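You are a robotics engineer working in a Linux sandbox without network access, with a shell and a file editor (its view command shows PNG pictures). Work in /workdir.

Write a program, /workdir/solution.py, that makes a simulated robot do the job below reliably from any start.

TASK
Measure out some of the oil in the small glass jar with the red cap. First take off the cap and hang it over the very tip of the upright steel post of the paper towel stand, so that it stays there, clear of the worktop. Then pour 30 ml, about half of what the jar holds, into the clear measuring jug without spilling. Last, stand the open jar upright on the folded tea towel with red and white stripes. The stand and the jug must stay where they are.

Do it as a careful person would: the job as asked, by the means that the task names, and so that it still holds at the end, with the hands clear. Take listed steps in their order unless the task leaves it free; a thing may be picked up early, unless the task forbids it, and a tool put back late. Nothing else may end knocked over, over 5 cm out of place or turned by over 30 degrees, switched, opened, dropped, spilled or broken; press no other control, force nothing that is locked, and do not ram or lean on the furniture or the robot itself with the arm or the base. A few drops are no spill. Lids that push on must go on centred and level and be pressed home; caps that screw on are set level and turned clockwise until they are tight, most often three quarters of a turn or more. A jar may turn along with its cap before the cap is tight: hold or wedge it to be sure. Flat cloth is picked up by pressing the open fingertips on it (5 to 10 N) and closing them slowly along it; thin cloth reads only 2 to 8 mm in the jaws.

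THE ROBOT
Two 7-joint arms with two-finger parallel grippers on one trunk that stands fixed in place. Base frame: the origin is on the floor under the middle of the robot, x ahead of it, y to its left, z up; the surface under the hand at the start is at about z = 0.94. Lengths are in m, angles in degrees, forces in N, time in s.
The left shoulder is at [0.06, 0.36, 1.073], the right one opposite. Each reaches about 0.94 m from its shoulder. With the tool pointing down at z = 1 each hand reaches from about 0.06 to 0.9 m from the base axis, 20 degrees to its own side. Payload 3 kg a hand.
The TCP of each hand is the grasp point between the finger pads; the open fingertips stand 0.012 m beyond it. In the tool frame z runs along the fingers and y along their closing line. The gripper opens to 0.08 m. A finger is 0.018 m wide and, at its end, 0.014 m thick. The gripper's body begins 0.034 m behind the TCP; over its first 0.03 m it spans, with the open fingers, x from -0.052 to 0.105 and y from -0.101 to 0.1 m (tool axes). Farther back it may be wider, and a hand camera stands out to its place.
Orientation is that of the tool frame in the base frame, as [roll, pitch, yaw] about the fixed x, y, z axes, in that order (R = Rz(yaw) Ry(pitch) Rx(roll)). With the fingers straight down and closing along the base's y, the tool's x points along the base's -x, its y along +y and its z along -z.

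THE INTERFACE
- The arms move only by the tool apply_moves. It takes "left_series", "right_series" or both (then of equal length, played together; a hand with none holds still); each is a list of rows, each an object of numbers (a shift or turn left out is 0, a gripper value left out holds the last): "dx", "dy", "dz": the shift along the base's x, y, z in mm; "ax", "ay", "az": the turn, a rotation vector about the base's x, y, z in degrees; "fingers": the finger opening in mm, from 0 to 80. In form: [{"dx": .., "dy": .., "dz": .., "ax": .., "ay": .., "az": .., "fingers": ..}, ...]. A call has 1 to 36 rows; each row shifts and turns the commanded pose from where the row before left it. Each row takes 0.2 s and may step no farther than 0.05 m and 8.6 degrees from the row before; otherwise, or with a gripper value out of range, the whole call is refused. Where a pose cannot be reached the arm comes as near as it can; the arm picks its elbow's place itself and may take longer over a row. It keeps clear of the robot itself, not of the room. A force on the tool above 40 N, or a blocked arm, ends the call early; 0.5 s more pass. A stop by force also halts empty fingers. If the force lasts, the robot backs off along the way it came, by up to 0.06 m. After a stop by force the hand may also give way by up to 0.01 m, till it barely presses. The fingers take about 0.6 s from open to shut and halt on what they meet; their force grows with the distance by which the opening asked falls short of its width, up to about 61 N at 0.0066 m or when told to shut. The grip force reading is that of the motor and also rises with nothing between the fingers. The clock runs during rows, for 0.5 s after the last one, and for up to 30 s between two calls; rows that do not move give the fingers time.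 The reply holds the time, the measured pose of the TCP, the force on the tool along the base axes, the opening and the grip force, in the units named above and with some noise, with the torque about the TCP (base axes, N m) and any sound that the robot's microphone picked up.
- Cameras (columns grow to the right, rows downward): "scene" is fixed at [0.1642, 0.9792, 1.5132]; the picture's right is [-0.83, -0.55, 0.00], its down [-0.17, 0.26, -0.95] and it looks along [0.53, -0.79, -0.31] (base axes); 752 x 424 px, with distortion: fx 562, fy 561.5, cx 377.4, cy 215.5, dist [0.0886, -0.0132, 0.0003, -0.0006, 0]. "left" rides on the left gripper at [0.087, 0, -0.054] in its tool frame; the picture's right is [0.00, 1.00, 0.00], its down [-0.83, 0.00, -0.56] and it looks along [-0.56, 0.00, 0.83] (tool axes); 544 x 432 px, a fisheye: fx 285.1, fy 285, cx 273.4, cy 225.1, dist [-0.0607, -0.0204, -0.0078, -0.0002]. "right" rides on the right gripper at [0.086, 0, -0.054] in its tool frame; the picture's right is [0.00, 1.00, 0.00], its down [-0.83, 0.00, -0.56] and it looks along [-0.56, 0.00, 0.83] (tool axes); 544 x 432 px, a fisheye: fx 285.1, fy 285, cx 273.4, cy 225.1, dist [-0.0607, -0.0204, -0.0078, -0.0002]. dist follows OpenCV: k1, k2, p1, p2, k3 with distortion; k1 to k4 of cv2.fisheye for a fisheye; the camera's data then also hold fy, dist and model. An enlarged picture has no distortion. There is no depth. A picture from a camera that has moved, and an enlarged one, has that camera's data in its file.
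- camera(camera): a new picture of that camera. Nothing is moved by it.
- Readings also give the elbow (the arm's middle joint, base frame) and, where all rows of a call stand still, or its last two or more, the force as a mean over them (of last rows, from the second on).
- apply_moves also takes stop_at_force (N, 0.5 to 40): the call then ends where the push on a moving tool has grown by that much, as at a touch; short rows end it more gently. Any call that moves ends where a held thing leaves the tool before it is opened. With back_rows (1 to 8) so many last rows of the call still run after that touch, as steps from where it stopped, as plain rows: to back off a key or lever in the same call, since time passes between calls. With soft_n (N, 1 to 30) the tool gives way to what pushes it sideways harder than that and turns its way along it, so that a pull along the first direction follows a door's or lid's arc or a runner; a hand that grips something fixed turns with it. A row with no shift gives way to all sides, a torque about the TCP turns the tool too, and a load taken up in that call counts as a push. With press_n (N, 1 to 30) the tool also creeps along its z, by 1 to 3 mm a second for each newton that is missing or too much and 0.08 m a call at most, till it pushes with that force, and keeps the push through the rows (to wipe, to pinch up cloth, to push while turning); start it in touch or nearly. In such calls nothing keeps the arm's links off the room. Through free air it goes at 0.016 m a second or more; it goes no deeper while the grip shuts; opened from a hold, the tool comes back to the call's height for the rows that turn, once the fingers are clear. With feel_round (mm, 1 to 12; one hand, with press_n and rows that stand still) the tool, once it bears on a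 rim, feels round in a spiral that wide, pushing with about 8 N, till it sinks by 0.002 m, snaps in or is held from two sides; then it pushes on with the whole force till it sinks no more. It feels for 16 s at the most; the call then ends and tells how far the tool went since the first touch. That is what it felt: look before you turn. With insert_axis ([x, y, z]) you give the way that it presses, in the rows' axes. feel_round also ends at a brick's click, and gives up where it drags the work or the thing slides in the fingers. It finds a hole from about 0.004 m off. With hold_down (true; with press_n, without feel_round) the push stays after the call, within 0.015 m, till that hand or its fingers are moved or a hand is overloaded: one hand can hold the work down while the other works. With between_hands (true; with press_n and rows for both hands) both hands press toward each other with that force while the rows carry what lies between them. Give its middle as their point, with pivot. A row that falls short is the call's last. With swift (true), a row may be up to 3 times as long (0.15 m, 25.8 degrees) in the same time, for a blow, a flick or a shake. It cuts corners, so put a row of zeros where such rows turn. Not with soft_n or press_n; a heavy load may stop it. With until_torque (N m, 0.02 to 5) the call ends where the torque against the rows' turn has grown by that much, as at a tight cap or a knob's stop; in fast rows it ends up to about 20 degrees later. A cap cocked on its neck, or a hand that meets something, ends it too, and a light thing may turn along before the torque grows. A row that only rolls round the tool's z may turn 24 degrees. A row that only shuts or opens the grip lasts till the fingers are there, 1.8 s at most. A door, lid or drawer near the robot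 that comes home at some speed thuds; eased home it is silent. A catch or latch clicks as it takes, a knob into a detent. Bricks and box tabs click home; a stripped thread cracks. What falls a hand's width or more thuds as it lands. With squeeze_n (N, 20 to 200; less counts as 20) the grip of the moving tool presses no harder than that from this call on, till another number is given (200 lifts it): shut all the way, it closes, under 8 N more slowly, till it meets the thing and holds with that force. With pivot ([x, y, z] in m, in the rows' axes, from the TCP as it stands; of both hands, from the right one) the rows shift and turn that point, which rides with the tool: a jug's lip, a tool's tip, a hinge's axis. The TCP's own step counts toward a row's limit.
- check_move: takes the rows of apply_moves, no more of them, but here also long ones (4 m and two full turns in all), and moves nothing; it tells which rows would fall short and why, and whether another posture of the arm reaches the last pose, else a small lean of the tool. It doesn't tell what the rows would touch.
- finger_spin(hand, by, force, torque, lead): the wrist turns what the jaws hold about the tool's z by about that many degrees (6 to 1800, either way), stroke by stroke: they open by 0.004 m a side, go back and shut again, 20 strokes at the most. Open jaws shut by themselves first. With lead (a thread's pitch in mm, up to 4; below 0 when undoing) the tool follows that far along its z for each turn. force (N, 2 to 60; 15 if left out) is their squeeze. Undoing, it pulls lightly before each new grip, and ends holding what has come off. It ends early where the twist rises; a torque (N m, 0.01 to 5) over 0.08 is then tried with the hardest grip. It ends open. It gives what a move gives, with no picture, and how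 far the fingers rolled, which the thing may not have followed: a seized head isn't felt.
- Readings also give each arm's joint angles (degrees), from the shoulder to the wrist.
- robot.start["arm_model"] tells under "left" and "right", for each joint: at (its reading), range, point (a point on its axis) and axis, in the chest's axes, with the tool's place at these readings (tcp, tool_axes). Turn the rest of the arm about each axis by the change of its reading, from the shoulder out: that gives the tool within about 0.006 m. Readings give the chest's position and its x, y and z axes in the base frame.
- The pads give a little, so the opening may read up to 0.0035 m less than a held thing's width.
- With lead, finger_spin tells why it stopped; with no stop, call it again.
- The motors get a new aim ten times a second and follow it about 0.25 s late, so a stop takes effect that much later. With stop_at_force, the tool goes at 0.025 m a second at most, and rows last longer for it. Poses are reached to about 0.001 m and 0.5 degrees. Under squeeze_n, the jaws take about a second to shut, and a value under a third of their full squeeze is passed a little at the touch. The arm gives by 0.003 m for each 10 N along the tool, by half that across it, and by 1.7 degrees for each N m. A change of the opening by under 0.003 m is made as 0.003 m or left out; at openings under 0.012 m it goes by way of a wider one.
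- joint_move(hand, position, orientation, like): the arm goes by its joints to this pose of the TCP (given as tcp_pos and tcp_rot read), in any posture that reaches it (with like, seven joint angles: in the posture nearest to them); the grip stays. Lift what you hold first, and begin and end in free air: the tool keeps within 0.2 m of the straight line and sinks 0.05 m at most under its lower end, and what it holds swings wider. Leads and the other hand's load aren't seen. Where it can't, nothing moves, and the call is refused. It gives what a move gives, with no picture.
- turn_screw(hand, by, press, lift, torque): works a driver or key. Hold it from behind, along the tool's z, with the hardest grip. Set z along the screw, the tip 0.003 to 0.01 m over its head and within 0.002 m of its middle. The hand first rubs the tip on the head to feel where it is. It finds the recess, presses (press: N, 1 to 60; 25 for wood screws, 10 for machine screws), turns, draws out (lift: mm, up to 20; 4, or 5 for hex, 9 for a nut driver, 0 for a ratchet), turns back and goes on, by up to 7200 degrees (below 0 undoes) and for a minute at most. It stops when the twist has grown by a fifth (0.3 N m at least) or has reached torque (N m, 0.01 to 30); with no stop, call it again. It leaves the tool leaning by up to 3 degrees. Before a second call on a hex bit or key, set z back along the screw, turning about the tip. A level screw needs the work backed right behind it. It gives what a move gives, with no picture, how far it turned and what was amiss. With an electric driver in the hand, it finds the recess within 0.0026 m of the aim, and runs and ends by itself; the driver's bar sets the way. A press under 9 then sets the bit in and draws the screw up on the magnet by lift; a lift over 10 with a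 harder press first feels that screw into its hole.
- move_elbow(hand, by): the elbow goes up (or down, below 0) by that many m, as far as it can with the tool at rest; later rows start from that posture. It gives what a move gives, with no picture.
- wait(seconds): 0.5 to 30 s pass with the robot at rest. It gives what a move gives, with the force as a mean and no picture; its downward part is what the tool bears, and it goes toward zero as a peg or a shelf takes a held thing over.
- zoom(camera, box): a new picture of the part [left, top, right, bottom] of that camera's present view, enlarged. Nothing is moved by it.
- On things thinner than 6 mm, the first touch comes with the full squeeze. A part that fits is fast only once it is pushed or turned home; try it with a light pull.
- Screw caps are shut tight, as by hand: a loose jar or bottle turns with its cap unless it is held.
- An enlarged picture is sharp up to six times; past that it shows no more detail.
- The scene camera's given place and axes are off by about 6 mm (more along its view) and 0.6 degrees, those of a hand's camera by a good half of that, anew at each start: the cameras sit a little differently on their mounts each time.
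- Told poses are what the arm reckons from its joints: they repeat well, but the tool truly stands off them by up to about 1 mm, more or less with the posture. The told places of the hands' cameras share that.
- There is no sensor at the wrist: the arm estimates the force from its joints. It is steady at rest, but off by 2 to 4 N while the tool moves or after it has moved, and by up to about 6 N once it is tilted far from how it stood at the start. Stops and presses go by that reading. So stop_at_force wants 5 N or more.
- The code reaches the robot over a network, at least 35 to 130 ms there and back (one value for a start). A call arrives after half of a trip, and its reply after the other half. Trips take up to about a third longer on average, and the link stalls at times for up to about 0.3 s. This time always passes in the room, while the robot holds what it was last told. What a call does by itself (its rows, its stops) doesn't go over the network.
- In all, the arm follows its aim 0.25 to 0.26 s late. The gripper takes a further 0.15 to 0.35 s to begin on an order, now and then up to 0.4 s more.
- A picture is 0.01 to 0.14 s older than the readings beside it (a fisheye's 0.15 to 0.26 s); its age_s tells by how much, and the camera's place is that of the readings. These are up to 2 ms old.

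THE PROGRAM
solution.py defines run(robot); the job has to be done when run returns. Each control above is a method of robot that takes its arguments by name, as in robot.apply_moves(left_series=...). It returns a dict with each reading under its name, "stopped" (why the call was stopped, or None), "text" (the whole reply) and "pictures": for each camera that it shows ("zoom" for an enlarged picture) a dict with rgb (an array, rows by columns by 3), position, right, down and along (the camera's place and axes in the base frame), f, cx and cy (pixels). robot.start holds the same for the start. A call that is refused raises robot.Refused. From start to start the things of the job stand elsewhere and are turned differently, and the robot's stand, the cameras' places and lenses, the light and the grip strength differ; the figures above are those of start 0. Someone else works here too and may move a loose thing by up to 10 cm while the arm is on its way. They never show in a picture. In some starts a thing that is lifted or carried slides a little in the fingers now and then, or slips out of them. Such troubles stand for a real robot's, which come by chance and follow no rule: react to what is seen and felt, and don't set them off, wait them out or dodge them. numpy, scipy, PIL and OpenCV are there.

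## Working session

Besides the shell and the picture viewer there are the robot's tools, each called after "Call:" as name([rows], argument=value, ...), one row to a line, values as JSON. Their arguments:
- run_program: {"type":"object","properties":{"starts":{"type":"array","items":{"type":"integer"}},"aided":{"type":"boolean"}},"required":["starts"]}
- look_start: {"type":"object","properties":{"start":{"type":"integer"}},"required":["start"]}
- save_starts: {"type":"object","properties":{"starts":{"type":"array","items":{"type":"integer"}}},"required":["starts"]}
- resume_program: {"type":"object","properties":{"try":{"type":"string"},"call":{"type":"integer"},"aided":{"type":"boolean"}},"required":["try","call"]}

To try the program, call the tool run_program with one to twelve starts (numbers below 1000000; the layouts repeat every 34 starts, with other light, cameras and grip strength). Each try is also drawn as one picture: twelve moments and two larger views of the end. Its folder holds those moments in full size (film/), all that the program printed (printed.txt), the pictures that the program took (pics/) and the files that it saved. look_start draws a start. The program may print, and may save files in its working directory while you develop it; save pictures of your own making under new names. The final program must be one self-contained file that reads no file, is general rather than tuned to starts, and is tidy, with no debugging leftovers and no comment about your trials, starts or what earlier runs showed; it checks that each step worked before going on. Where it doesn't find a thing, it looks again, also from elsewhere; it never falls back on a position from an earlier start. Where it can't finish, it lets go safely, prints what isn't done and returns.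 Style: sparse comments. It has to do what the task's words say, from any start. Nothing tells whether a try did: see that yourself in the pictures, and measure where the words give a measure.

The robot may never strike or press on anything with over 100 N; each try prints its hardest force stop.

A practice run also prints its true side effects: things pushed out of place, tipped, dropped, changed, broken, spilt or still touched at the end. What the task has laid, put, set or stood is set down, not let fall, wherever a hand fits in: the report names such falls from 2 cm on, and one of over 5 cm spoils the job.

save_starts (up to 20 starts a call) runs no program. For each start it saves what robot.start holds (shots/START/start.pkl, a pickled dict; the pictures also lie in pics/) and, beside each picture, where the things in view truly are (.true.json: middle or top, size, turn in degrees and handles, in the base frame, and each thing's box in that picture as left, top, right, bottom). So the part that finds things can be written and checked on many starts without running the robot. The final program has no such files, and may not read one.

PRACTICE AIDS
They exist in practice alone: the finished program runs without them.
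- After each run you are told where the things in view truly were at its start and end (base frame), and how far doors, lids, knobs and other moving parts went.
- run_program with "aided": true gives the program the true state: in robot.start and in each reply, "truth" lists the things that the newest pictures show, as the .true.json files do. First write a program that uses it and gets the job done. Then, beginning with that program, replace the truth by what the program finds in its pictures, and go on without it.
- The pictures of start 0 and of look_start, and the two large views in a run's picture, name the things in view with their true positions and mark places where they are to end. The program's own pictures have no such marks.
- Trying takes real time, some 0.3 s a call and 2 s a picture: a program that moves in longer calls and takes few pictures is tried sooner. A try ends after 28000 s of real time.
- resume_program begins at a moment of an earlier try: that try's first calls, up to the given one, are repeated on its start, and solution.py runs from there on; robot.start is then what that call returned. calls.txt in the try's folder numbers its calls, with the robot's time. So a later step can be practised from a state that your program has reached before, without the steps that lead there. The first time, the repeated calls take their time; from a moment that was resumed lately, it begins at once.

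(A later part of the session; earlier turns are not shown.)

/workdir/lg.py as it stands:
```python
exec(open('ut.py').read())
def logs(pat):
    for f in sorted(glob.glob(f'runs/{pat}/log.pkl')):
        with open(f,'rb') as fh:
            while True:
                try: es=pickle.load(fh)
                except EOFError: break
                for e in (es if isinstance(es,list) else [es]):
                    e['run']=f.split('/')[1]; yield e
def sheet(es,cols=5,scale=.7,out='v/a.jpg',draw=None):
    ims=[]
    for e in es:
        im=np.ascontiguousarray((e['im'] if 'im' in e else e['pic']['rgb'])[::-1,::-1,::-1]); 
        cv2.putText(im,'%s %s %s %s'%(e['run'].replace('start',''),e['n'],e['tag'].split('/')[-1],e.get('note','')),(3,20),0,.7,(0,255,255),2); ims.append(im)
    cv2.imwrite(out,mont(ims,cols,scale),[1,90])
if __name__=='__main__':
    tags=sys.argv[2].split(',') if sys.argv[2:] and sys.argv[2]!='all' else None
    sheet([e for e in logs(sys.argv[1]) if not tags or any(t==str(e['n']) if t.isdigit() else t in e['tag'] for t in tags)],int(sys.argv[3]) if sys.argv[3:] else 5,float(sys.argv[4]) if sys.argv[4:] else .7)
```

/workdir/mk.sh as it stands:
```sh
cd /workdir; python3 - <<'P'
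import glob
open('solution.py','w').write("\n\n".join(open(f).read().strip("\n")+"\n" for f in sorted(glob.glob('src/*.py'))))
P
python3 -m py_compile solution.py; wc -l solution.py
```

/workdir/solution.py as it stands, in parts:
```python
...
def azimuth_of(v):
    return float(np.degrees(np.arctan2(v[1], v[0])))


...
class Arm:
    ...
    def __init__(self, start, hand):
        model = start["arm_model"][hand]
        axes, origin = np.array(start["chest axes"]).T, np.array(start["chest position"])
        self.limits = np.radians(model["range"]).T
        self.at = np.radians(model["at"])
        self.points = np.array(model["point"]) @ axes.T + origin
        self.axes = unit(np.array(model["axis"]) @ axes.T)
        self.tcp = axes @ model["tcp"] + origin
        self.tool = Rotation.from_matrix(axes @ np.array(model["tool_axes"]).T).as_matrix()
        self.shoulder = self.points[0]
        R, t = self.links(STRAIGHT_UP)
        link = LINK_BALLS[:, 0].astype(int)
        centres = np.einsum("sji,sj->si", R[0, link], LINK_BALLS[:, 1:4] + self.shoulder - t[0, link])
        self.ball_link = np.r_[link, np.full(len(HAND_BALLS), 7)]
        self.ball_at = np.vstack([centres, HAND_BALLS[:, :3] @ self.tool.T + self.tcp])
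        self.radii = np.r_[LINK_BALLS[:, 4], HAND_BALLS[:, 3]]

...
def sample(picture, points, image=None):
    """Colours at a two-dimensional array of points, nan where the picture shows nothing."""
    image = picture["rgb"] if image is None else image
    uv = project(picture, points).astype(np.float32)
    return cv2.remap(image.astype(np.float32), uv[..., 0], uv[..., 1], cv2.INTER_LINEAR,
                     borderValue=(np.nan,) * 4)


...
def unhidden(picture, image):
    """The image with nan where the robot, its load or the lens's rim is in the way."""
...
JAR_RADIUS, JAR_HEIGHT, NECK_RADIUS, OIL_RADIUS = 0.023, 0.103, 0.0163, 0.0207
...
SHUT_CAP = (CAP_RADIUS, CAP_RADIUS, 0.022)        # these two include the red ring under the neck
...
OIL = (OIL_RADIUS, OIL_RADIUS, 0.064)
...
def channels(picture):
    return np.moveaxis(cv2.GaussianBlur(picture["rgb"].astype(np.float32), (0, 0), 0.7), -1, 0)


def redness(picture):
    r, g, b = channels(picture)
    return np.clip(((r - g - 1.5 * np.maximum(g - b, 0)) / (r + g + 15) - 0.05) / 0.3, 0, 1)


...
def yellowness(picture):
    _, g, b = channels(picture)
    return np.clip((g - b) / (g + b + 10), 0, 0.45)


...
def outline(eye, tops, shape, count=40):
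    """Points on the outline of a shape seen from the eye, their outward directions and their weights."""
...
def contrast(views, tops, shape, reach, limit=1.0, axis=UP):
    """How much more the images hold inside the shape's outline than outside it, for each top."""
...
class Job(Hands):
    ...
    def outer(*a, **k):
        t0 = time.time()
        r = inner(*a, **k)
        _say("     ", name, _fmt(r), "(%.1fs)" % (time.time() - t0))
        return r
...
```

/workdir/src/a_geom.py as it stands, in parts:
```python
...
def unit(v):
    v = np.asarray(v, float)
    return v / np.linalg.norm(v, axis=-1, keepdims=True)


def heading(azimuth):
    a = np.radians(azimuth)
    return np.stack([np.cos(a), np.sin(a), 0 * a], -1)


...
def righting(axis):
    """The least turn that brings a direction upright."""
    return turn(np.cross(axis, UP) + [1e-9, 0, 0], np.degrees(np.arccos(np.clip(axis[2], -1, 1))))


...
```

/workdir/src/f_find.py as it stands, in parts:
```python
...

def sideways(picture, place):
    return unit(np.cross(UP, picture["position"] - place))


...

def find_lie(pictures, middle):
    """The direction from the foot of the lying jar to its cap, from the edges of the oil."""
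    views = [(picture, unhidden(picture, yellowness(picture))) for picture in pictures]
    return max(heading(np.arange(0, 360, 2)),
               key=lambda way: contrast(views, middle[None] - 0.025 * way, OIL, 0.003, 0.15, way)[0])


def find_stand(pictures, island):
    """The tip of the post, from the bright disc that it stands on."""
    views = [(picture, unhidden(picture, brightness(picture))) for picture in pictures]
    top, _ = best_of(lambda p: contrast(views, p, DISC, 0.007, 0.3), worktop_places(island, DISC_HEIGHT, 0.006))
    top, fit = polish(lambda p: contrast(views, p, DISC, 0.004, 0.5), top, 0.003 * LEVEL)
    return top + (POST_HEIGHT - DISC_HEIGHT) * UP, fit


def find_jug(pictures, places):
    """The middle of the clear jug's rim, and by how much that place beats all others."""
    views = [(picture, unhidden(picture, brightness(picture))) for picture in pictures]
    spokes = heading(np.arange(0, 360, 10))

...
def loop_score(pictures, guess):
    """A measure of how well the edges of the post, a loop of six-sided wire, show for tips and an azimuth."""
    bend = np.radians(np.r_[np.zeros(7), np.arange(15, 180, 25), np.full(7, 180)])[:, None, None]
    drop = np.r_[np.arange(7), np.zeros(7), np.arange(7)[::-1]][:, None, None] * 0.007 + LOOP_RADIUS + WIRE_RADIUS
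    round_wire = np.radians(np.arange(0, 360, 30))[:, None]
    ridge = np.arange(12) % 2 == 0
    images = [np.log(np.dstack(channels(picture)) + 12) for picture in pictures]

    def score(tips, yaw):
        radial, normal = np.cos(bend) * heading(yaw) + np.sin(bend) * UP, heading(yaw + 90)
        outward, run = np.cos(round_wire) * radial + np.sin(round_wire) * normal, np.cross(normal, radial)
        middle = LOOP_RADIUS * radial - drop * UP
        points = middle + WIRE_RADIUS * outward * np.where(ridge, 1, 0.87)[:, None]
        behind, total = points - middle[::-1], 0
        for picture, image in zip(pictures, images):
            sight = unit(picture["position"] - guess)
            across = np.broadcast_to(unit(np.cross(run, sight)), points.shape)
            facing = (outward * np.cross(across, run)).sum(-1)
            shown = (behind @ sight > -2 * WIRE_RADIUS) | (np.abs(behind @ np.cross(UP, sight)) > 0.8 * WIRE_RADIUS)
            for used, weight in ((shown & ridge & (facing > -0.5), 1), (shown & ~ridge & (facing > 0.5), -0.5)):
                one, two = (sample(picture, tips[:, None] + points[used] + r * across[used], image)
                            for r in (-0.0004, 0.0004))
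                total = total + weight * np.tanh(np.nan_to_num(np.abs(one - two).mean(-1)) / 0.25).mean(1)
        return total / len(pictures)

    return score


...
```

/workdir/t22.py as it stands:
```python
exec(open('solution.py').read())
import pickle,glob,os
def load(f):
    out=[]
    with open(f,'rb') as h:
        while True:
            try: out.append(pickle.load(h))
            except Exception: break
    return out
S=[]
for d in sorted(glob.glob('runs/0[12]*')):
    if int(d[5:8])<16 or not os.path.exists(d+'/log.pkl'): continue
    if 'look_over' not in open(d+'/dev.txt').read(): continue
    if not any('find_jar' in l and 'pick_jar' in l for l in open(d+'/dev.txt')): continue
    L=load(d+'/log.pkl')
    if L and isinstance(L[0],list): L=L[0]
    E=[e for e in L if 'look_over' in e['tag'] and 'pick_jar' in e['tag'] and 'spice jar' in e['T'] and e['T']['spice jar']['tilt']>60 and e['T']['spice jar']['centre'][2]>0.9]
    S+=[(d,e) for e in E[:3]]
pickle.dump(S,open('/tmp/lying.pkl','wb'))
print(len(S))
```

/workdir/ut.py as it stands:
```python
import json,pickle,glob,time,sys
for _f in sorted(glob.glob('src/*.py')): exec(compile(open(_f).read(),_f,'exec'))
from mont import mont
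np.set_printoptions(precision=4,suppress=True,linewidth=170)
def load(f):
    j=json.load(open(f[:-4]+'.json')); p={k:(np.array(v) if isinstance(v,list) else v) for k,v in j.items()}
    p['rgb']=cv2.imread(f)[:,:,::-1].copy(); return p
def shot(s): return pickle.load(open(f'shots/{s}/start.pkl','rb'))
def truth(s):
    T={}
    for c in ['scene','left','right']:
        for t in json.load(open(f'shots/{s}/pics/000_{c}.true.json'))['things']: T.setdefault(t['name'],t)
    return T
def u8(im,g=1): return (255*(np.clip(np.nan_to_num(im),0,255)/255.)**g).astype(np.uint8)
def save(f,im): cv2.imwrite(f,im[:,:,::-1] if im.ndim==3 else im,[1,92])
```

Call:
run_program(starts=[146,148,149,150,151,152,153,154,156,157,158,159], aided=true)

```text
start 146: the program ran to its end; ended at 145 s after 75 calls; force stops 0; side effects: spice is still touched; picture: runs/027_start146/film.png
truly, at the start (base frame, m): spice jar middle [0.397, 0.062, 0.991], turned -115.0 degrees; lid middle [0.397, 0.062, 1.037], turned -115.0 degrees; paper towel stand middle [0.616, 0.0, 1.097], turned 101.0 degrees; measuring jug middle [0.59, 0.268, 1.012], turned -161.0 degrees; folded tea towel middle [0.844, 0.297, 0.948], turned -29.0 degrees
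truly, at the end (base frame, m): spice jar middle [0.399, -0.001, 1.318], turned 174.0 degrees; lid middle [0.399, -0.001, 1.364], turned 174.0 degrees; paper towel stand middle [0.616, 0.0, 1.097], turned 101.0 degrees; measuring jug middle [0.59, 0.268, 1.012], turned -161.0 degrees; folded tea towel middle [0.844, 0.297, 0.948], turned -29.0 degrees
dev drop jar
trouble at call 21 the jar slipped out of the fingers
KeyError 'dev stop'

start 148: the program ran to its end; ended at 221 s after 121 calls; force stops 0; side effects: spice/cap on the floor; spice broken; spilled 60 ml or g; something was spilt; picture: runs/027_start148/film.png
truly, at the start (base frame, m): spice jar middle [0.556, -0.006, 0.991], turned -117.0 degrees; lid middle [0.556, -0.006, 1.037], turned -117.0 degrees; paper towel stand middle [0.733, -0.202, 1.097], turned -51.0 degrees; measuring jug middle [0.653, 0.138, 1.012], turned -21.0 degrees; folded tea towel middle [0.899, 0.334, 0.948], turned 16.0 degrees
truly, at the end (base frame, m): spice jar middle [-277.557, -4.494, -59.949], turned 161.0 degrees; lid middle [-0.665, -1.352, 0.019], turned -123.0 degrees; paper towel stand middle [0.733, -0.202, 1.097], turned -51.0 degrees; measuring jug middle [0.653, 0.138, 1.012], turned -21.0 degrees; folded tea towel middle [0.899, 0.334, 0.948], turned 16.0 degrees; drinking glass middle [0.547, -0.43, 1.022], turned 180.0 degrees; drinking glass middle [0.547, -0.52, 1.023], turned 180.0 degrees; wine glass middle [0.547, -0.614, 1.043], turned 180.0 degrees
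truly, parts that move: dishwasher program dial turns from 0 (shut) to 240 (open) degrees: 0 at the start, 0 to 0 on the way, 0 at the end
trouble at call 18 the jar slipped out of the fingers
dev drop jar
trouble at call 81 the jar slipped out of the fingers
trouble at call 114 the jar was not found
Not done: undoing the cap (the jar was not found).
Not done: hanging the cap on the post.
Not done: pouring 30 ml into the jug, standing the open jar on the towel.
end 120 time 221.4

start 149: the program ran to its end; ended at 107 s after 50 calls; force stops 0; side effects: spice is still touched; picture: runs/027_start149/film.png
truly, at the start (base frame, m): spice jar middle [0.509, -0.075, 0.991], turned 65.0 degrees; lid middle [0.509, -0.075, 1.037], turned 65.0 degrees; paper towel stand middle [0.785, 0.01, 1.097], turned -89.0 degrees; measuring jug middle [0.587, 0.139, 1.012], turned -48.0 degrees; folded tea towel middle [0.957, 0.217, 0.948], turned -5.0 degrees
truly, at the end (base frame, m): spice jar middle [0.402, -0.003, 1.321], turned 164.0 degrees; lid middle [0.403, -0.007, 1.367], turned 164.0 degrees; paper towel stand middle [0.785, 0.01, 1.097], turned -89.0 degrees; measuring jug middle [0.587, 0.139, 1.012], turned -48.0 degrees; folded tea towel middle [0.957, 0.217, 0.948], turned -5.0 degrees
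truly, parts that move: dishwasher program dial turns from 0 (shut) to 240 (open) degrees: 0 at the start, 0 to 0 on the way, 0 at the end
dev drop jar
KeyError 'dev stop'

start 150: the program ran to its end; ended at 91 s after 41 calls; force stops 0; side effects: towel stand was pushed out of place; picture: runs/027_start150/film.png
truly, at the start (base frame, m): spice jar middle [0.556, -0.219, 0.991], turned 135.0 degrees; lid middle [0.556, -0.219, 1.037], turned 135.0 degrees; paper towel stand middle [0.718, -0.165, 1.097], turned -96.0 degrees; measuring jug middle [0.525, 0.083, 1.012], turned 79.0 degrees; folded tea towel middle [0.95, 0.264, 0.948], turned -142.0 degrees
truly, at the end (base frame, m): spice jar middle [0.549, -0.22, 0.991], turned 135.0 degrees; lid middle [0.549, -0.22, 1.037], turned 135.0 degrees; paper towel stand middle [0.775, -0.165, 1.097], turned -75.0 degrees; measuring jug middle [0.525, 0.083, 1.012], turned 79.0 degrees; folded tea towel middle [0.95, 0.264, 0.948], turned -142.0 degrees; drinking glass middle [0.447, -0.48, 1.022], turned 180.0 degrees; drinking glass middle [0.447, -0.57, 1.023], turned 180.0 degrees; dish rack middle [0.53, -0.62, 1.004], turned -90.0 degrees
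trouble at call 18 the right hand was stopped: stopped in row 10 (right hand): the arm was blocked; the commanded pose is now the measured one
trouble at call 22 the right hand was stopped: stopped in row 9 (right hand): the arm was blocked (hand on something outside); the commanded pose is now the measured one
trouble at call 26 the right hand was stopped: stopped in row 3 (right hand): the arm was blocked (hand on something outside); the commanded pose is now the measured one
trouble at call 30 the right hand was stopped: stopped in row 3 (right hand): the arm was blocked (hand on something outside); the commanded pose is now the measured one
Not done: undoing the cap (the right hand was stopped: stopped in row 3 (right hand): the arm was blocked (hand on something outside); the commanded pose is now the measured one).
Not done: hanging the cap on the post.
Not done: pouring 30 ml into the jug, standing the open jar on the towel.
end 41 time 91.0

start 151: the program ran to its end; ended at 170 s after 99 calls; force stops 0; side effects: spice is still touched; picture: runs/027_start151/film.png
truly, at the start (base frame, m): spice jar middle [0.463, 0.0, 0.991], turned 5.0 degrees; lid middle [0.463, 0.0, 1.037], turned 5.0 degrees; paper towel stand middle [0.636, 0.025, 1.097], turned -111.0 degrees; measuring jug middle [0.591, 0.236, 1.012], turned 38.0 degrees; folded tea towel middle [0.867, 0.291, 0.948], turned -130.0 degrees; drinking glass middle [0.447, -0.38, 1.022], turned 180.0 degrees
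truly, at the end (base frame, m): spice jar middle [0.4, 0.001, 1.316], turned -170.0 degrees; lid middle [0.4, 0.001, 1.362], turned -170.0 degrees; paper towel stand middle [0.636, 0.025, 1.097], turned -111.0 degrees; measuring jug middle [0.591, 0.236, 1.012], turned 38.0 degrees; folded tea towel middle [0.867, 0.291, 0.948], turned -130.0 degrees
dev drop jar
trouble at call 21 the jar slipped out of the fingers
KeyError 'dev stop'

start 152: the program ran to its end; ended at 188 s after 105 calls; force stops 0; side effects: spice is still touched; picture: runs/027_start152/film.png
truly, at the start (base frame, m): spice jar middle [0.597, -0.275, 0.991], turned 144.0 degrees; lid middle [0.597, -0.275, 1.037], turned 144.0 degrees; paper towel stand middle [0.821, -0.234, 1.097], turned -2.0 degrees; measuring jug middle [0.589, 0.151, 1.012], turned -104.0 degrees; folded tea towel middle [0.96, 0.265, 0.948], turned -70.0 degrees
truly, at the end (base frame, m): spice jar middle [0.401, 0.001, 1.317], turned 157.0 degrees; lid middle [0.401, 0.001, 1.363], turned 157.0 degrees; paper towel stand middle [0.821, -0.234, 1.097], turned -2.0 degrees; measuring jug middle [0.589, 0.151, 1.012], turned -104.0 degrees; folded tea towel middle [0.96, 0.265, 0.948], turned -70.0 degrees
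dev drop jar
trouble at call 21 the jar slipped out of the fingers
KeyError 'dev stop'

start 153: the program ran to its end; ended at 140 s after 70 calls; force stops 0; side effects: spice is still touched; picture: runs/027_start153/film.png
truly, at the start (base frame, m): spice jar middle [0.372, -0.088, 0.991], turned -129.0 degrees; lid middle [0.372, -0.088, 1.037], turned -129.0 degrees; paper towel stand middle [0.776, -0.249, 1.097], turned -174.0 degrees; measuring jug middle [0.548, 0.214, 1.012], turned -131.0 degrees; folded tea towel middle [0.796, 0.313, 0.948], turned -109.0 degrees; drinking glass middle [0.447, -0.43, 1.022], turned 180.0 degrees
truly, at the end (base frame, m): spice jar middle [0.401, 0.0, 1.317], turned 140.0 degrees; lid middle [0.4, 0.0, 1.363], turned 140.0 degrees; paper towel stand middle [0.776, -0.249, 1.097], turned -174.0 degrees; measuring jug middle [0.548, 0.214, 1.012], turned -131.0 degrees; folded tea towel middle [0.796, 0.313, 0.948], turned -109.0 degrees
dev drop jar
trouble at call 21 the jar slipped out of the fingers
KeyError 'dev stop'

start 154: the program ran to its end; ended at 185 s after 109 calls; force stops 0; side effects: spice is still touched; picture: runs/027_start154/film.png
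truly, at the start (base frame, m): spice jar middle [0.576, -0.144, 0.991], turned 115.0 degrees; lid middle [0.576, -0.144, 1.037], turned 115.0 degrees; paper towel stand middle [0.829, -0.043, 1.097], turned 6.0 degrees; measuring jug middle [0.726, 0.298, 1.012], turned -71.0 degrees; folded tea towel middle [0.978, 0.268, 0.948], turned 113.0 degrees
truly, at the end (base frame, m): spice jar middle [0.4, -0.001, 1.313], turned 170.0 degrees; lid middle [0.4, -0.001, 1.359], turned 170.0 degrees; paper towel stand middle [0.829, -0.043, 1.097], turned 6.0 degrees; measuring jug middle [0.726, 0.298, 1.012], turned -71.0 degrees; folded tea towel middle [0.978, 0.268, 0.948], turned 113.0 degrees
truly, parts that move: dishwasher program dial turns from 0 (shut) to 240 (open) degrees: 0 at the start, 0 to 0 on the way, 0 at the end
dev drop jar
trouble at call 23 the jar slipped out of the fingers
KeyError 'dev stop'

start 156: the program ran to its end; ended at 137 s after 69 calls; force stops 0; side effects: spice is still touched; picture: runs/027_start156/film.png
truly, at the start (base frame, m): spice jar middle [0.495, -0.2, 0.991], turned 87.0 degrees; lid middle [0.495, -0.2, 1.037], turned 87.0 degrees; paper towel stand middle [0.774, -0.198, 1.097], turned -76.0 degrees; measuring jug middle [0.573, 0.219, 1.012], turned 119.0 degrees; folded tea towel middle [0.894, 0.316, 0.948], turned -109.0 degrees; drinking glass middle [0.497, -0.38, 1.022], turned 180.0 degrees
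truly, at the end (base frame, m): spice jar middle [0.4, 0.0, 1.315], turned -172.0 degrees; lid middle [0.4, 0.001, 1.361], turned -172.0 degrees; paper towel stand middle [0.774, -0.198, 1.097], turned -76.0 degrees; measuring jug middle [0.573, 0.219, 1.012], turned 119.0 degrees; folded tea towel middle [0.894, 0.316, 0.948], turned -109.0 degrees
dev drop jar
trouble at call 21 the jar slipped out of the fingers
KeyError 'dev stop'

start 157: the program ran to its end; ended at 189 s after 113 calls; force stops 0; side effects: spice tipped; picture: runs/027_start157/film.png
truly, at the start (base frame, m): spice jar middle [0.526, -0.02, 0.991], turned 56.0 degrees; lid middle [0.526, -0.02, 1.037], turned 56.0 degrees; paper towel stand middle [0.694, -0.122, 1.097], turned 65.0 degrees; measuring jug middle [0.63, 0.202, 1.012], turned -121.0 degrees; folded tea towel middle [0.926, 0.284, 0.948], turned -105.0 degrees
truly, at the end (base frame, m): spice jar middle [0.399, 0.007, 0.963], turned -19.0 degrees; lid middle [0.384, -0.036, 0.963], turned -19.0 degrees; paper towel stand middle [0.694, -0.122, 1.097], turned 65.0 degrees; measuring jug middle [0.63, 0.202, 1.012], turned -121.0 degrees; folded tea towel middle [0.926, 0.284, 0.948], turned -105.0 degrees; drinking glass middle [0.547, -0.43, 1.022], turned 180.0 degrees; drinking glass middle [0.547, -0.52, 1.023], turned 180.0 degrees; wine glass middle [0.547, -0.614, 1.043], turned 180.0 degrees
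truly, parts that move: dishwasher program dial turns from 0 (shut) to 240 (open) degrees: 0 at the start, 0 to 0 on the way, 0 at the end
dev drop jar
trouble at call 21 the jar slipped out of the fingers
trouble at call 50 the fallen jar could not be gripped
trouble at call 78 the fallen jar could not be gripped
trouble at call 107 the fallen jar could not be gripped
Not done: undoing the cap (the fallen jar could not be gripped).
Not done: hanging the cap on the post.
Not done: pouring 30 ml into the jug, standing the open jar on the towel.
end 113 time 188.9

start 158: the program ran to its end; ended at 175 s after 97 calls; force stops 0; side effects: spice is still touched; picture: runs/027_start158/film.png
truly, at the start (base frame, m): spice jar middle [0.52, -0.251, 0.991], turned -157.0 degrees; lid middle [0.52, -0.251, 1.037], turned -157.0 degrees; paper towel stand middle [0.736, -0.065, 1.097], turned -16.0 degrees; measuring jug middle [0.544, 0.157, 1.012], turned 80.0 degrees; folded tea towel middle [0.842, 0.255, 0.948], turned 132.0 degrees
truly, at the end (base frame, m): spice jar middle [0.4, 0.0, 1.315], turned 170.0 degrees; lid middle [0.401, 0.0, 1.361], turned 170.0 degrees; paper towel stand middle [0.736, -0.065, 1.097], turned -16.0 degrees; measuring jug middle [0.544, 0.157, 1.012], turned 80.0 degrees; folded tea towel middle [0.842, 0.255, 0.948], turned 132.0 degrees
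dev drop jar
trouble at call 21 the jar slipped out of the fingers
KeyError 'dev stop'

start 159: the program ran to its end; ended at 128 s after 59 calls; force stops 0; side effects: spice/cap on the floor; spice broken; spilled 60 ml or g; something was spilt; picture: runs/027_start159/film.png
truly, at the start (base frame, m): spice jar middle [0.483, 0.026, 0.991], turned -93.0 degrees; lid middle [0.483, 0.026, 1.037], turned -93.0 degrees; paper towel stand middle [0.792, -0.054, 1.097], turned 133.0 degrees; measuring jug middle [0.686, 0.168, 1.012], turned 86.0 degrees; folded tea towel middle [0.883, 0.314, 0.948], turned -95.0 degrees
truly, at the end (base frame, m): spice jar middle [-277.506, -4.573, -60.0], turned -58.0 degrees; lid middle [0.454, 0.303, 0.019], turned -9.0 degrees; paper towel stand middle [0.792, -0.054, 1.097], turned 133.0 degrees; measuring jug middle [0.686, 0.168, 1.012], turned 86.0 degrees; folded tea towel middle [0.883, 0.314, 0.948], turned -95.0 degrees; drinking glass middle [0.547, -0.43, 1.022], turned 180.0 degrees; drinking glass middle [0.547, -0.52, 1.023], turned 180.0 degrees; wine glass middle [0.547, -0.614, 1.043], turned 180.0 degrees
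dev drop jar
trouble at call 22 the jar slipped out of the fingers
trouble at call 53 the jar was not found
Not done: undoing the cap (the jar was not found).
Not done: hanging the cap on the post.
Not done: pouring 30 ml into the jug, standing the open jar on the towel.
end 59 time 127.5
```

```bash
cd /workdir && awk '/^[0-9]/{n=$1} n>=27 && n<=52' runs/027_start157/dev.txt | cut -c1-250 | sed 's/attempt\/open_jar\///' | grep -v -E "look_over/reach" | head -40; python3 lg.py "027_start157" take_fallen 3 0.6
```

```text
27 attempt/draw_back/draw_back/park/reach/bend joint 66.7 right [0.5195, -0.2094, 1.2664] F [-0.1, -0.1, -0.1] w 0.0801 0.0798  dq 1
28 attempt/draw_back/draw_back/park/reach/bend joint 68.1 right [0.4197, -0.3898, 1.3725] F [-0.4, 0.2, -0.6] w 0.0801 0.0798  dq 0
32   PIC pick_jar/look_round/look_over right {} TRUE foot [0.399, 0.007, 0.9115] 90 -19.0 cap [0.384, -0.036, 0.972] 90
36   PIC pick_jar/look_round/look_over right {} TRUE foot [0.399, 0.007, 0.9115] 90 -19.0 cap [0.384, -0.036, 0.972] 90
      find_cap (([0.3851, -0.0377, 0.963] [0.2721, 0.9623, 0.0]) 0.948) (1.1s)
      find_lie [0.9994, 0.0349, 0.0] (0.2s)
40   PIC pick_jar/look_round/look_over right {} TRUE foot [0.399, 0.007, 0.9115] 90 -19.0 cap [0.384, -0.036, 0.972] 90
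44   PIC pick_jar/look_round/look_over right {} TRUE foot [0.399, 0.007, 0.9115] 90 -19.0 cap [0.384, -0.036, 0.972] 90
      find_cap (([0.385, -0.0381, 0.963] [0.3088, 0.9511, 0.0]) 0.9909) (1.1s)
      find_lie [0.1045, 0.9945, 0.0] (0.2s)
45 pick_jar/pick_lying_jar/take_fallen/reach/bend joint 91.9 right [0.3813, -0.0729, 1.0432] F [0.1, -0.3, -0.1] w 0.0801 0.0798  dq 1
47   PIC pick_jar/pick_lying_jar/take_fallen/see_cap right {} TRUE foot [0.399, 0.007, 0.9115] 90 -19.0 cap [0.384, -0.036, 0.972] 90
      fit_cap ([0.387, -0.0218, 0.963] 0.7594) (0.0s)
48 pick_jar/pick_lying_jar/take_fallen/approach/slide apply 94.4 right [0.382, -0.068, 1.0027] F [-0.3, -0.3, 0.0] w 0.0801 0.0798  
49 pick_jar/pick_lying_jar/take_fallen/approach/feel apply 97.1 right [0.3827, -0.0679, 0.964] F [-0.4, 1.1, -0.4] w 0.0801 0.0798  
50 pick_jar/pick_lying_jar/take_fallen/grip apply 99.5 right [0.3826, -0.0679, 0.964] F [-0.3, 1.2, -0.3] w 0.0801 0.0  
DRAW BACK the fallen jar could not be gripped
51 attempt/draw_back/draw_back/grip apply 100.9 left [0.4201, 0.3899, 1.3731] F [1.0, -1.1, 0.6] w 0.0801 0.0  
52 attempt/draw_back/draw_back/back_off/shift/slide apply 102.2 left [0.399, 0.4026, 1.4162] F [0.3, -1.4, -1.6] w 0.0801 0.0  
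```

View /workdir/v/a.jpg

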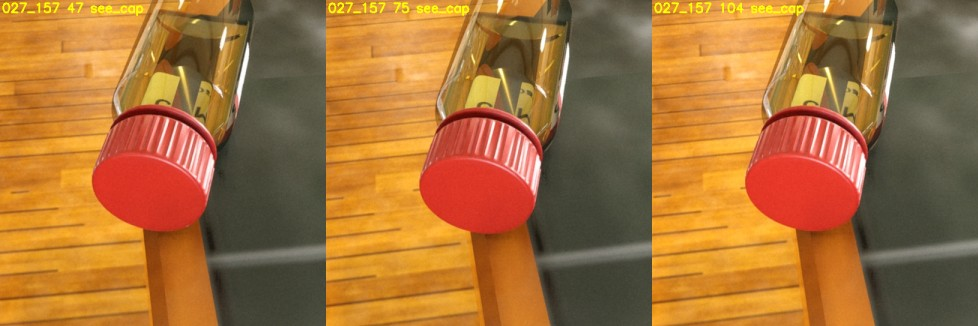

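```bash
cd /workdir && sed -i 's/E\[:3\]/E[:4]/' t22.py && python3 t22.py; cat > t23.py <<'E'
exec(open('solution.py').read())
import pickle
S=pickle.load(open('/tmp/lying.pkl','rb'))
def olive(p,k):
    r,g,b=channels(p); return np.clip((g-b-k*np.maximum(r-g,0))/(g+b+10),-0.1,0.45)
def edges(p,middle,w):
    img=np.log(np.dstack(channels(p))+12); U=righting(w)
    pts,ac,wt=outline(U@p['position'],(middle[None]-0.025*w)@U.T,(JAR_RADIUS,JAR_RADIUS,0.068))
    pts,ac=pts@U,ac@U
    d=np.abs(sample(p,pts-0.003*ac,img)-sample(p,pts+0.003*ac,img)).max(-1)
    wt[:,:40]=0
    return (np.nan_to_num(np.clip(d/0.4,0,1))*wt).sum()/wt.sum()
R=[]
ways=heading(np.arange(0,360,3))
for d,e in S:
    T=e['T']; lid=np.array(T['lid']['centre']); way=unit(lid-np.array(T['spice jar']['centre']))
    middle=lid-0.002*way; p=e['pic']; out=[]
    for img in (yellowness(p),olive(p,1.0),olive(p,2.0)):
        views=[(p,unhidden(p,img))]
        out.append(np.array([contrast(views,middle[None]-0.025*w,OIL,0.003,0.15,w)[0] for w in ways]))
    out.append(np.array([edges(p,middle,w) for w in ways]))
    views=[(p,unhidden(p,redness(p)))]
    out.append(np.array([contrast(views,middle[None]+0.011*w,SHUT_CAP,0.005,1,w)[0] for w in ways]))
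    R.append((d[9:],e['n'],way,np.array(out)))
pickle.dump(R,open('/tmp/lie.pkl','wb'))
E
python3 t23.py; cat > t24.py <<'E'
import pickle,numpy as np
exec(open('src/a_geom.py').read())
R=pickle.load(open('/tmp/lie.pkl','rb')); ways=heading(np.arange(0,360,3))
W=[(1,0,0,0,0),(0,1,0,0,0),(0,0,1,0,0),(0,0,0,1,0),(0,1,0,1,0),(0,1,0,1,1),(0,1,0,0,1)]
M=[]
for d,n,way,out in R:
    m=[]
    for w in W:
        sc=np.array(w)@out; near=ways@way>np.cos(np.radians(9))
        m.append(sc[near].max()-sc[ways@way<np.cos(np.radians(20))].max())
    M.append(m)
    if min(m)<0.1: print(d,n,np.round(m,2))
print(len(M),np.min(M,0).round(2),np.median(M,0).round(2))
E
python3 t24.py
```

```text
23
start83 27 [0.14 0.06 0.03 0.32 0.37 0.37 0.01]
start83 41 [ 0.39  0.03 -0.02  0.36  0.34  0.34  0.08]
start83 57 [0.34 0.09 0.04 0.33 0.36 0.36 0.1 ]
start108 27 [ 0.24 -0.04 -0.12  0.19  0.17  0.25  0.05]
start108 30 [ 0.25  0.03 -0.06  0.35  0.3   0.31  0.02]
start127 31 [ 0.6   0.28 -0.13  0.48  0.63  0.84  0.39]
start127 34 [ 0.55  0.28 -0.15  0.5   0.59  0.81  0.37]
start132 31 [ 0.27 -0.02 -0.17  0.57  0.52  0.52 -0.02]
start132 34 [ 0.25 -0.08 -0.16  0.58  0.49  0.48 -0.08]
start133 32 [ 0.33 -0.04 -0.23  0.5   0.46  0.41 -0.05]
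start133 35 [ 0.22 -0.18 -0.32  0.56  0.29  0.3  -0.13]
start133 43 [ 0.22 -0.06 -0.16  0.53  0.37  0.34 -0.03]
start133 46 [ 0.19 -0.12 -0.27  0.56  0.36  0.39 -0.13]
start139 30 [ 0.2  -0.09 -0.09  0.37  0.27  0.63  0.05]
start139 33 [ 0.18 -0.04 -0.08  0.37  0.19  0.55  0.05]
start146 51 [ 0.27 -0.22 -0.25  0.4   0.06  0.05 -0.19]
start146 54 [ 0.26 -0.23 -0.24  0.35 -0.01 -0.08 -0.27]
start146 60 [ 0.23 -0.22 -0.28  0.32 -0.04 -0.09 -0.25]
start146 66 [ 0.23 -0.22 -0.27  0.35  0.02 -0.04 -0.24]
start148 29 [-0.04 -0.03 -0.11  0.19  0.27  0.45  0.1 ]
start148 33 [ 0.22  0.1  -0.23  0.42  0.53  0.6   0.16]
start148 37 [ 0.23 -0.14 -0.21  0.15  0.19  0.37  0.05]
start148 41 [ 0.25  0.04 -0.11  0.39  0.36  0.56  0.14]
23 [-0.04 -0.23 -0.32  0.15 -0.04 -0.09 -0.27] [ 0.24 -0.04 -0.16  0.37  0.34  0.37  0.02]
```

```bash
cd /workdir && sed -i "s/if not any('find_jar' in l and 'pick_jar' in l/if not any('look_over' in l and 'pick_jar' in l/" t22.py && python3 t22.py && python3 t23.py && sed -i 's/^W=.*/W=[(1,0,0,0,0),(0,0,0,1,0),(1,0,0,1,0),(.5,0,0,1,0),(0,0,0,1,.5),(.5,0,0,1,.5),(0,.5,0,1,.5)]/; s/min(m)<0.1/min(m)<0.2/' t24.py && python3 t24.py
```

```text
43
start83 27 [0.14 0.32 0.57 0.48 0.31 0.48 0.34]
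start108 27 [0.24 0.19 0.56 0.38 0.24 0.43 0.25]
start133 46 [0.19 0.56 0.79 0.68 0.57 0.67 0.49]
start139 30 [0.2  0.37 0.63 0.5  0.56 0.69 0.51]
start139 33 [0.18 0.37 0.58 0.47 0.56 0.67 0.48]
start146 54 [0.26 0.35 0.6  0.49 0.31 0.46 0.14]
start146 60 [0.23 0.32 0.49 0.44 0.3  0.41 0.12]
start146 66 [0.23 0.35 0.54 0.48 0.32 0.45 0.16]
start148 29 [-0.04  0.19  0.08  0.14  0.37  0.3   0.38]
start148 37 [0.23 0.15 0.48 0.32 0.24 0.44 0.26]
start151 32 [0.16 0.42 0.64 0.53 0.59 0.7  0.5 ]
start151 36 [0.14 0.6  0.79 0.7  0.56 0.67 0.52]
start151 40 [0.19 0.49 0.69 0.59 0.64 0.74 0.58]
start151 44 [-0.04  0.61  0.58  0.6   0.62  0.63  0.52]
start152 32 [0.14 0.18 0.44 0.31 0.21 0.35 0.06]
start152 36 [0.18 0.12 0.36 0.22 0.26 0.37 0.19]
start152 40 [0.12 0.13 0.3  0.22 0.12 0.2  0.03]
start152 44 [ 0.13  0.02  0.23  0.12  0.02  0.11 -0.01]
start154 46 [0.19 0.41 0.68 0.52 0.46 0.56 0.37]
start157 32 [-0.01  0.3   0.22  0.26  0.3   0.27  0.56]
start157 36 [-0.2   0.24 -0.09  0.03  0.39  0.19  0.5 ]
start157 40 [-0.25  0.24  0.02  0.13  0.29  0.18  0.53]
start157 44 [-0.16  0.33 -0.02  0.15  0.37  0.18  0.47]
43 [-0.25  0.02 -0.09  0.03  0.02  0.11 -0.01] [0.23 0.39 0.64 0.54 0.49 0.63 0.47]
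```

```bash
cd /workdir && python3 - <<'E'
p='src/f_find.py'; s=open(p).read()
old=s[s.index("def find_lie("):s.index("def find_stand(")]
s=s.replace(old,'''def find_lie(pictures, middle):
    """The direction from the foot of the lying jar to its cap, from the outlines of oil, cap and glass."""
    oil, cap = ([(p, unhidden(p, measure(p))) for p in pictures] for measure in (yellowness, redness))
    images = [colours(picture) for picture in pictures]

    def score(way):
        total = (contrast(oil, middle[None] - 0.025 * way, OIL, 0.003, 0.15, way)
                 + contrast(cap, middle[None] + 0.011 * way, SHUT_CAP, 0.005, axis=way))[0]
        line = middle - np.outer(np.linspace(0.028, 0.09, 12), way)
        for picture, image in zip(pictures, images):
            across = unit(np.cross(way, picture["position"] - middle))
            inside, outside = (sample(picture, [line + r * across, line - r * across], image) for r in (0.02, 0.026))
            total += 2 * np.nan_to_num(np.minimum(np.abs(inside - outside).max(-1) / 0.4, 1)).mean() / len(pictures)
        return total

    return max(heading(np.arange(0, 360, 2)), key=score)


''')
s=s.replace('''def sideways(''','''def colours(picture):
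    return np.log(np.dstack(channels(picture)) + 12)


def sideways(''',1)
a="    images = [np.log(np.dstack(channels(picture)) + 12) for picture in pictures]"
assert a in s
s=s.replace(a,"    images = [colours(picture) for picture in pictures]")
open(p,'w').write(s)
E
sh mk.sh; cat > t23.py <<'E'
exec(open('solution.py').read())
import pickle
S=pickle.load(open('/tmp/lying.pkl','rb')); err=[]; rnd=np.random.default_rng(0)
for d,e in S:
    T=e['T']; lid=np.array(T['lid']['centre']); way=unit(lid-np.array(T['spice jar']['centre']))
    t=time.time()
    err.append([(azimuth_of(find_lie([e['pic']],lid-0.002*way+k*np.r_[rnd.normal(0,.002,2),0]))-azimuth_of(way)+180)%360-180 for k in (0,1)])
print(np.round(err).T.astype(int),time.time()-t)
E
python3 t23.py
```

```text
1865 solution.py
[[ 4  2  2 -1  1 -3 -3  2  2  0  0  0  0  0  0 -1 -1 -1 -1 -3 -1 -3 -3  0
   2  0  2  0  0  0  0  1 -1  1 -1  1 -1  1 -3 -4  0 -4  0]
 [ 4  6  2 -1  3 -5 -3  2  2  2  2  4 -2  2  2 -5 -3 -1 -5 -5  1 -5 -5  0
   4  0  2  0  0  0  0 -1 -3 -1 -5  1 -3 -3 -1 -6  0 -6  0]] 0.4662487506866455
```

Call:
run_program(starts=[157,160,161,162], aided=true)

```text
start 157: the program ran to its end; ended at 180 s after 104 calls; force stops 0; side effects: spice is still touched; picture: runs/028_start157/film.png
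truly, at the start (base frame, m): spice jar middle [0.526, -0.02, 0.991], turned 56.0 degrees; lid middle [0.526, -0.02, 1.037], turned 56.0 degrees; paper towel stand middle [0.694, -0.122, 1.097], turned 65.0 degrees; measuring jug middle [0.63, 0.202, 1.012], turned -121.0 degrees; folded tea towel middle [0.926, 0.284, 0.948], turned -105.0 degrees
truly, at the end (base frame, m): spice jar middle [0.401, 0.0, 1.314], turned 151.0 degrees; lid middle [0.401, -0.001, 1.36], turned 151.0 degrees; paper towel stand middle [0.694, -0.122, 1.097], turned 65.0 degrees; measuring jug middle [0.63, 0.202, 1.012], turned -121.0 degrees; folded tea towel middle [0.926, 0.284, 0.948], turned -105.0 degrees
truly, parts that move: dishwasher program dial turns from 0 (shut) to 240 (open) degrees: 0 at the start, 0 to 0 on the way, 0 at the end
dev drop jar
trouble at call 22 the jar slipped out of the fingers
KeyError 'dev stop'

start 160: the program ran to its end; ended at 176 s after 103 calls; force stops 0; side effects: spice is still touched; picture: runs/028_start160/film.png
truly, at the start (base frame, m): spice jar middle [0.482, -0.079, 0.991], turned 96.0 degrees; lid middle [0.482, -0.079, 1.037], turned 96.0 degrees; paper towel stand middle [0.786, -0.054, 1.097], turned -11.0 degrees; measuring jug middle [0.59, 0.233, 1.012], turned 62.0 degrees; folded tea towel middle [0.95, 0.303, 0.948], turned 117.0 degrees
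truly, at the end (base frame, m): spice jar middle [0.4, 0.001, 1.315], turned -170.0 degrees; lid middle [0.4, 0.001, 1.361], turned -170.0 degrees; paper towel stand middle [0.786, -0.054, 1.097], turned -11.0 degrees; measuring jug middle [0.59, 0.233, 1.012], turned 62.0 degrees; folded tea towel middle [0.95, 0.303, 0.948], turned 117.0 degrees
dev drop jar
trouble at call 22 the jar slipped out of the fingers
KeyError 'dev stop'

start 161: the program ran to its end; ended at 156 s after 75 calls; force stops 0; side effects: spice is still touched; picture: runs/028_start161/film.png
truly, at the start (base frame, m): spice jar middle [0.493, -0.22, 0.991], turned -109.0 degrees; lid middle [0.493, -0.22, 1.037], turned -109.0 degrees; paper towel stand middle [0.703, -0.165, 1.097], turned 102.0 degrees; measuring jug middle [0.633, 0.324, 1.012], turned -75.0 degrees; folded tea towel middle [0.899, 0.317, 0.948], turned -146.0 degrees
truly, at the end (base frame, m): spice jar middle [0.4, 0.001, 1.316], turned -152.0 degrees; lid middle [0.4, 0.002, 1.362], turned -152.0 degrees; paper towel stand middle [0.703, -0.165, 1.097], turned 102.0 degrees; measuring jug middle [0.633, 0.324, 1.012], turned -75.0 degrees; folded tea towel middle [0.899, 0.317, 0.948], turned -146.0 degrees
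dev drop jar
trouble at call 26 the jar slipped out of the fingers
KeyError 'dev stop'

start 162: the program ran to its end; ended at 412 s after 228 calls; force stops 7, the hardest at 59 N; side effects: spice is still touched; picture: runs/028_start162/film.png
truly, at the start (base frame, m): spice jar middle [0.563, -0.153, 0.991], turned 23.0 degrees; lid middle [0.563, -0.153, 1.037], turned 23.0 degrees; paper towel stand middle [0.742, -0.059, 1.097], turned 26.0 degrees; measuring jug middle [0.598, 0.171, 1.012], turned -101.0 degrees; folded tea towel middle [0.705, 0.397, 0.948], turned 179.0 degrees
truly, at the end (base frame, m): spice jar middle [0.562, -0.164, 1.033], turned 154.0 degrees; lid middle [0.562, -0.167, 1.079], turned -147.0 degrees; paper towel stand middle [0.742, -0.059, 1.097], turned 26.0 degrees; measuring jug middle [0.598, 0.171, 1.012], turned -101.0 degrees; folded tea towel middle [0.705, 0.397, 0.948], turned 179.0 degrees; drinking glass middle [0.497, -0.38, 1.022], turned 180.0 degrees; drinking glass middle [0.497, -0.47, 1.023], turned 180.0 degrees; dish rack middle [0.58, -0.52, 1.004], turned -90.0 degrees; wine glass middle [0.497, -0.564, 1.043], turned 180.0 degrees
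dev drop jar
trouble at call 22 the jar slipped out of the fingers
trouble at call 112 the right hand did not come free
trouble at call 116 the right arm was stopped: stopped (right hand): the force on the tool passed its limit at 43 N (the readings are from after the stop); the commanded pose is now the measured one
trouble at call 120 the right arm was stopped: stopped (right hand): the force on the tool passed its limit at 59 N (the readings are from after the stop) (hand on the other arm); the commanded pose is now the measured one
Not done: undoing the cap (the right arm was stopped: stopped (right hand): the force on the tool passed its limit at 59 N (the readings are from after the stop) (hand on the other arm); the commanded pose is now the measured one).
Not done: hanging the cap on the post.
Not done: pouring 30 ml into the jug, standing the open jar on the towel.
trouble at call 163 the left hand cannot reach its work
trouble at call 190 the left hand could not take the jar
trouble at call 216 the left hand cannot reach its work
trouble at call 225 the jar did not come to rest
Not done: putting the jar down (the jar did not come to rest).
end 228 time 412.4
```

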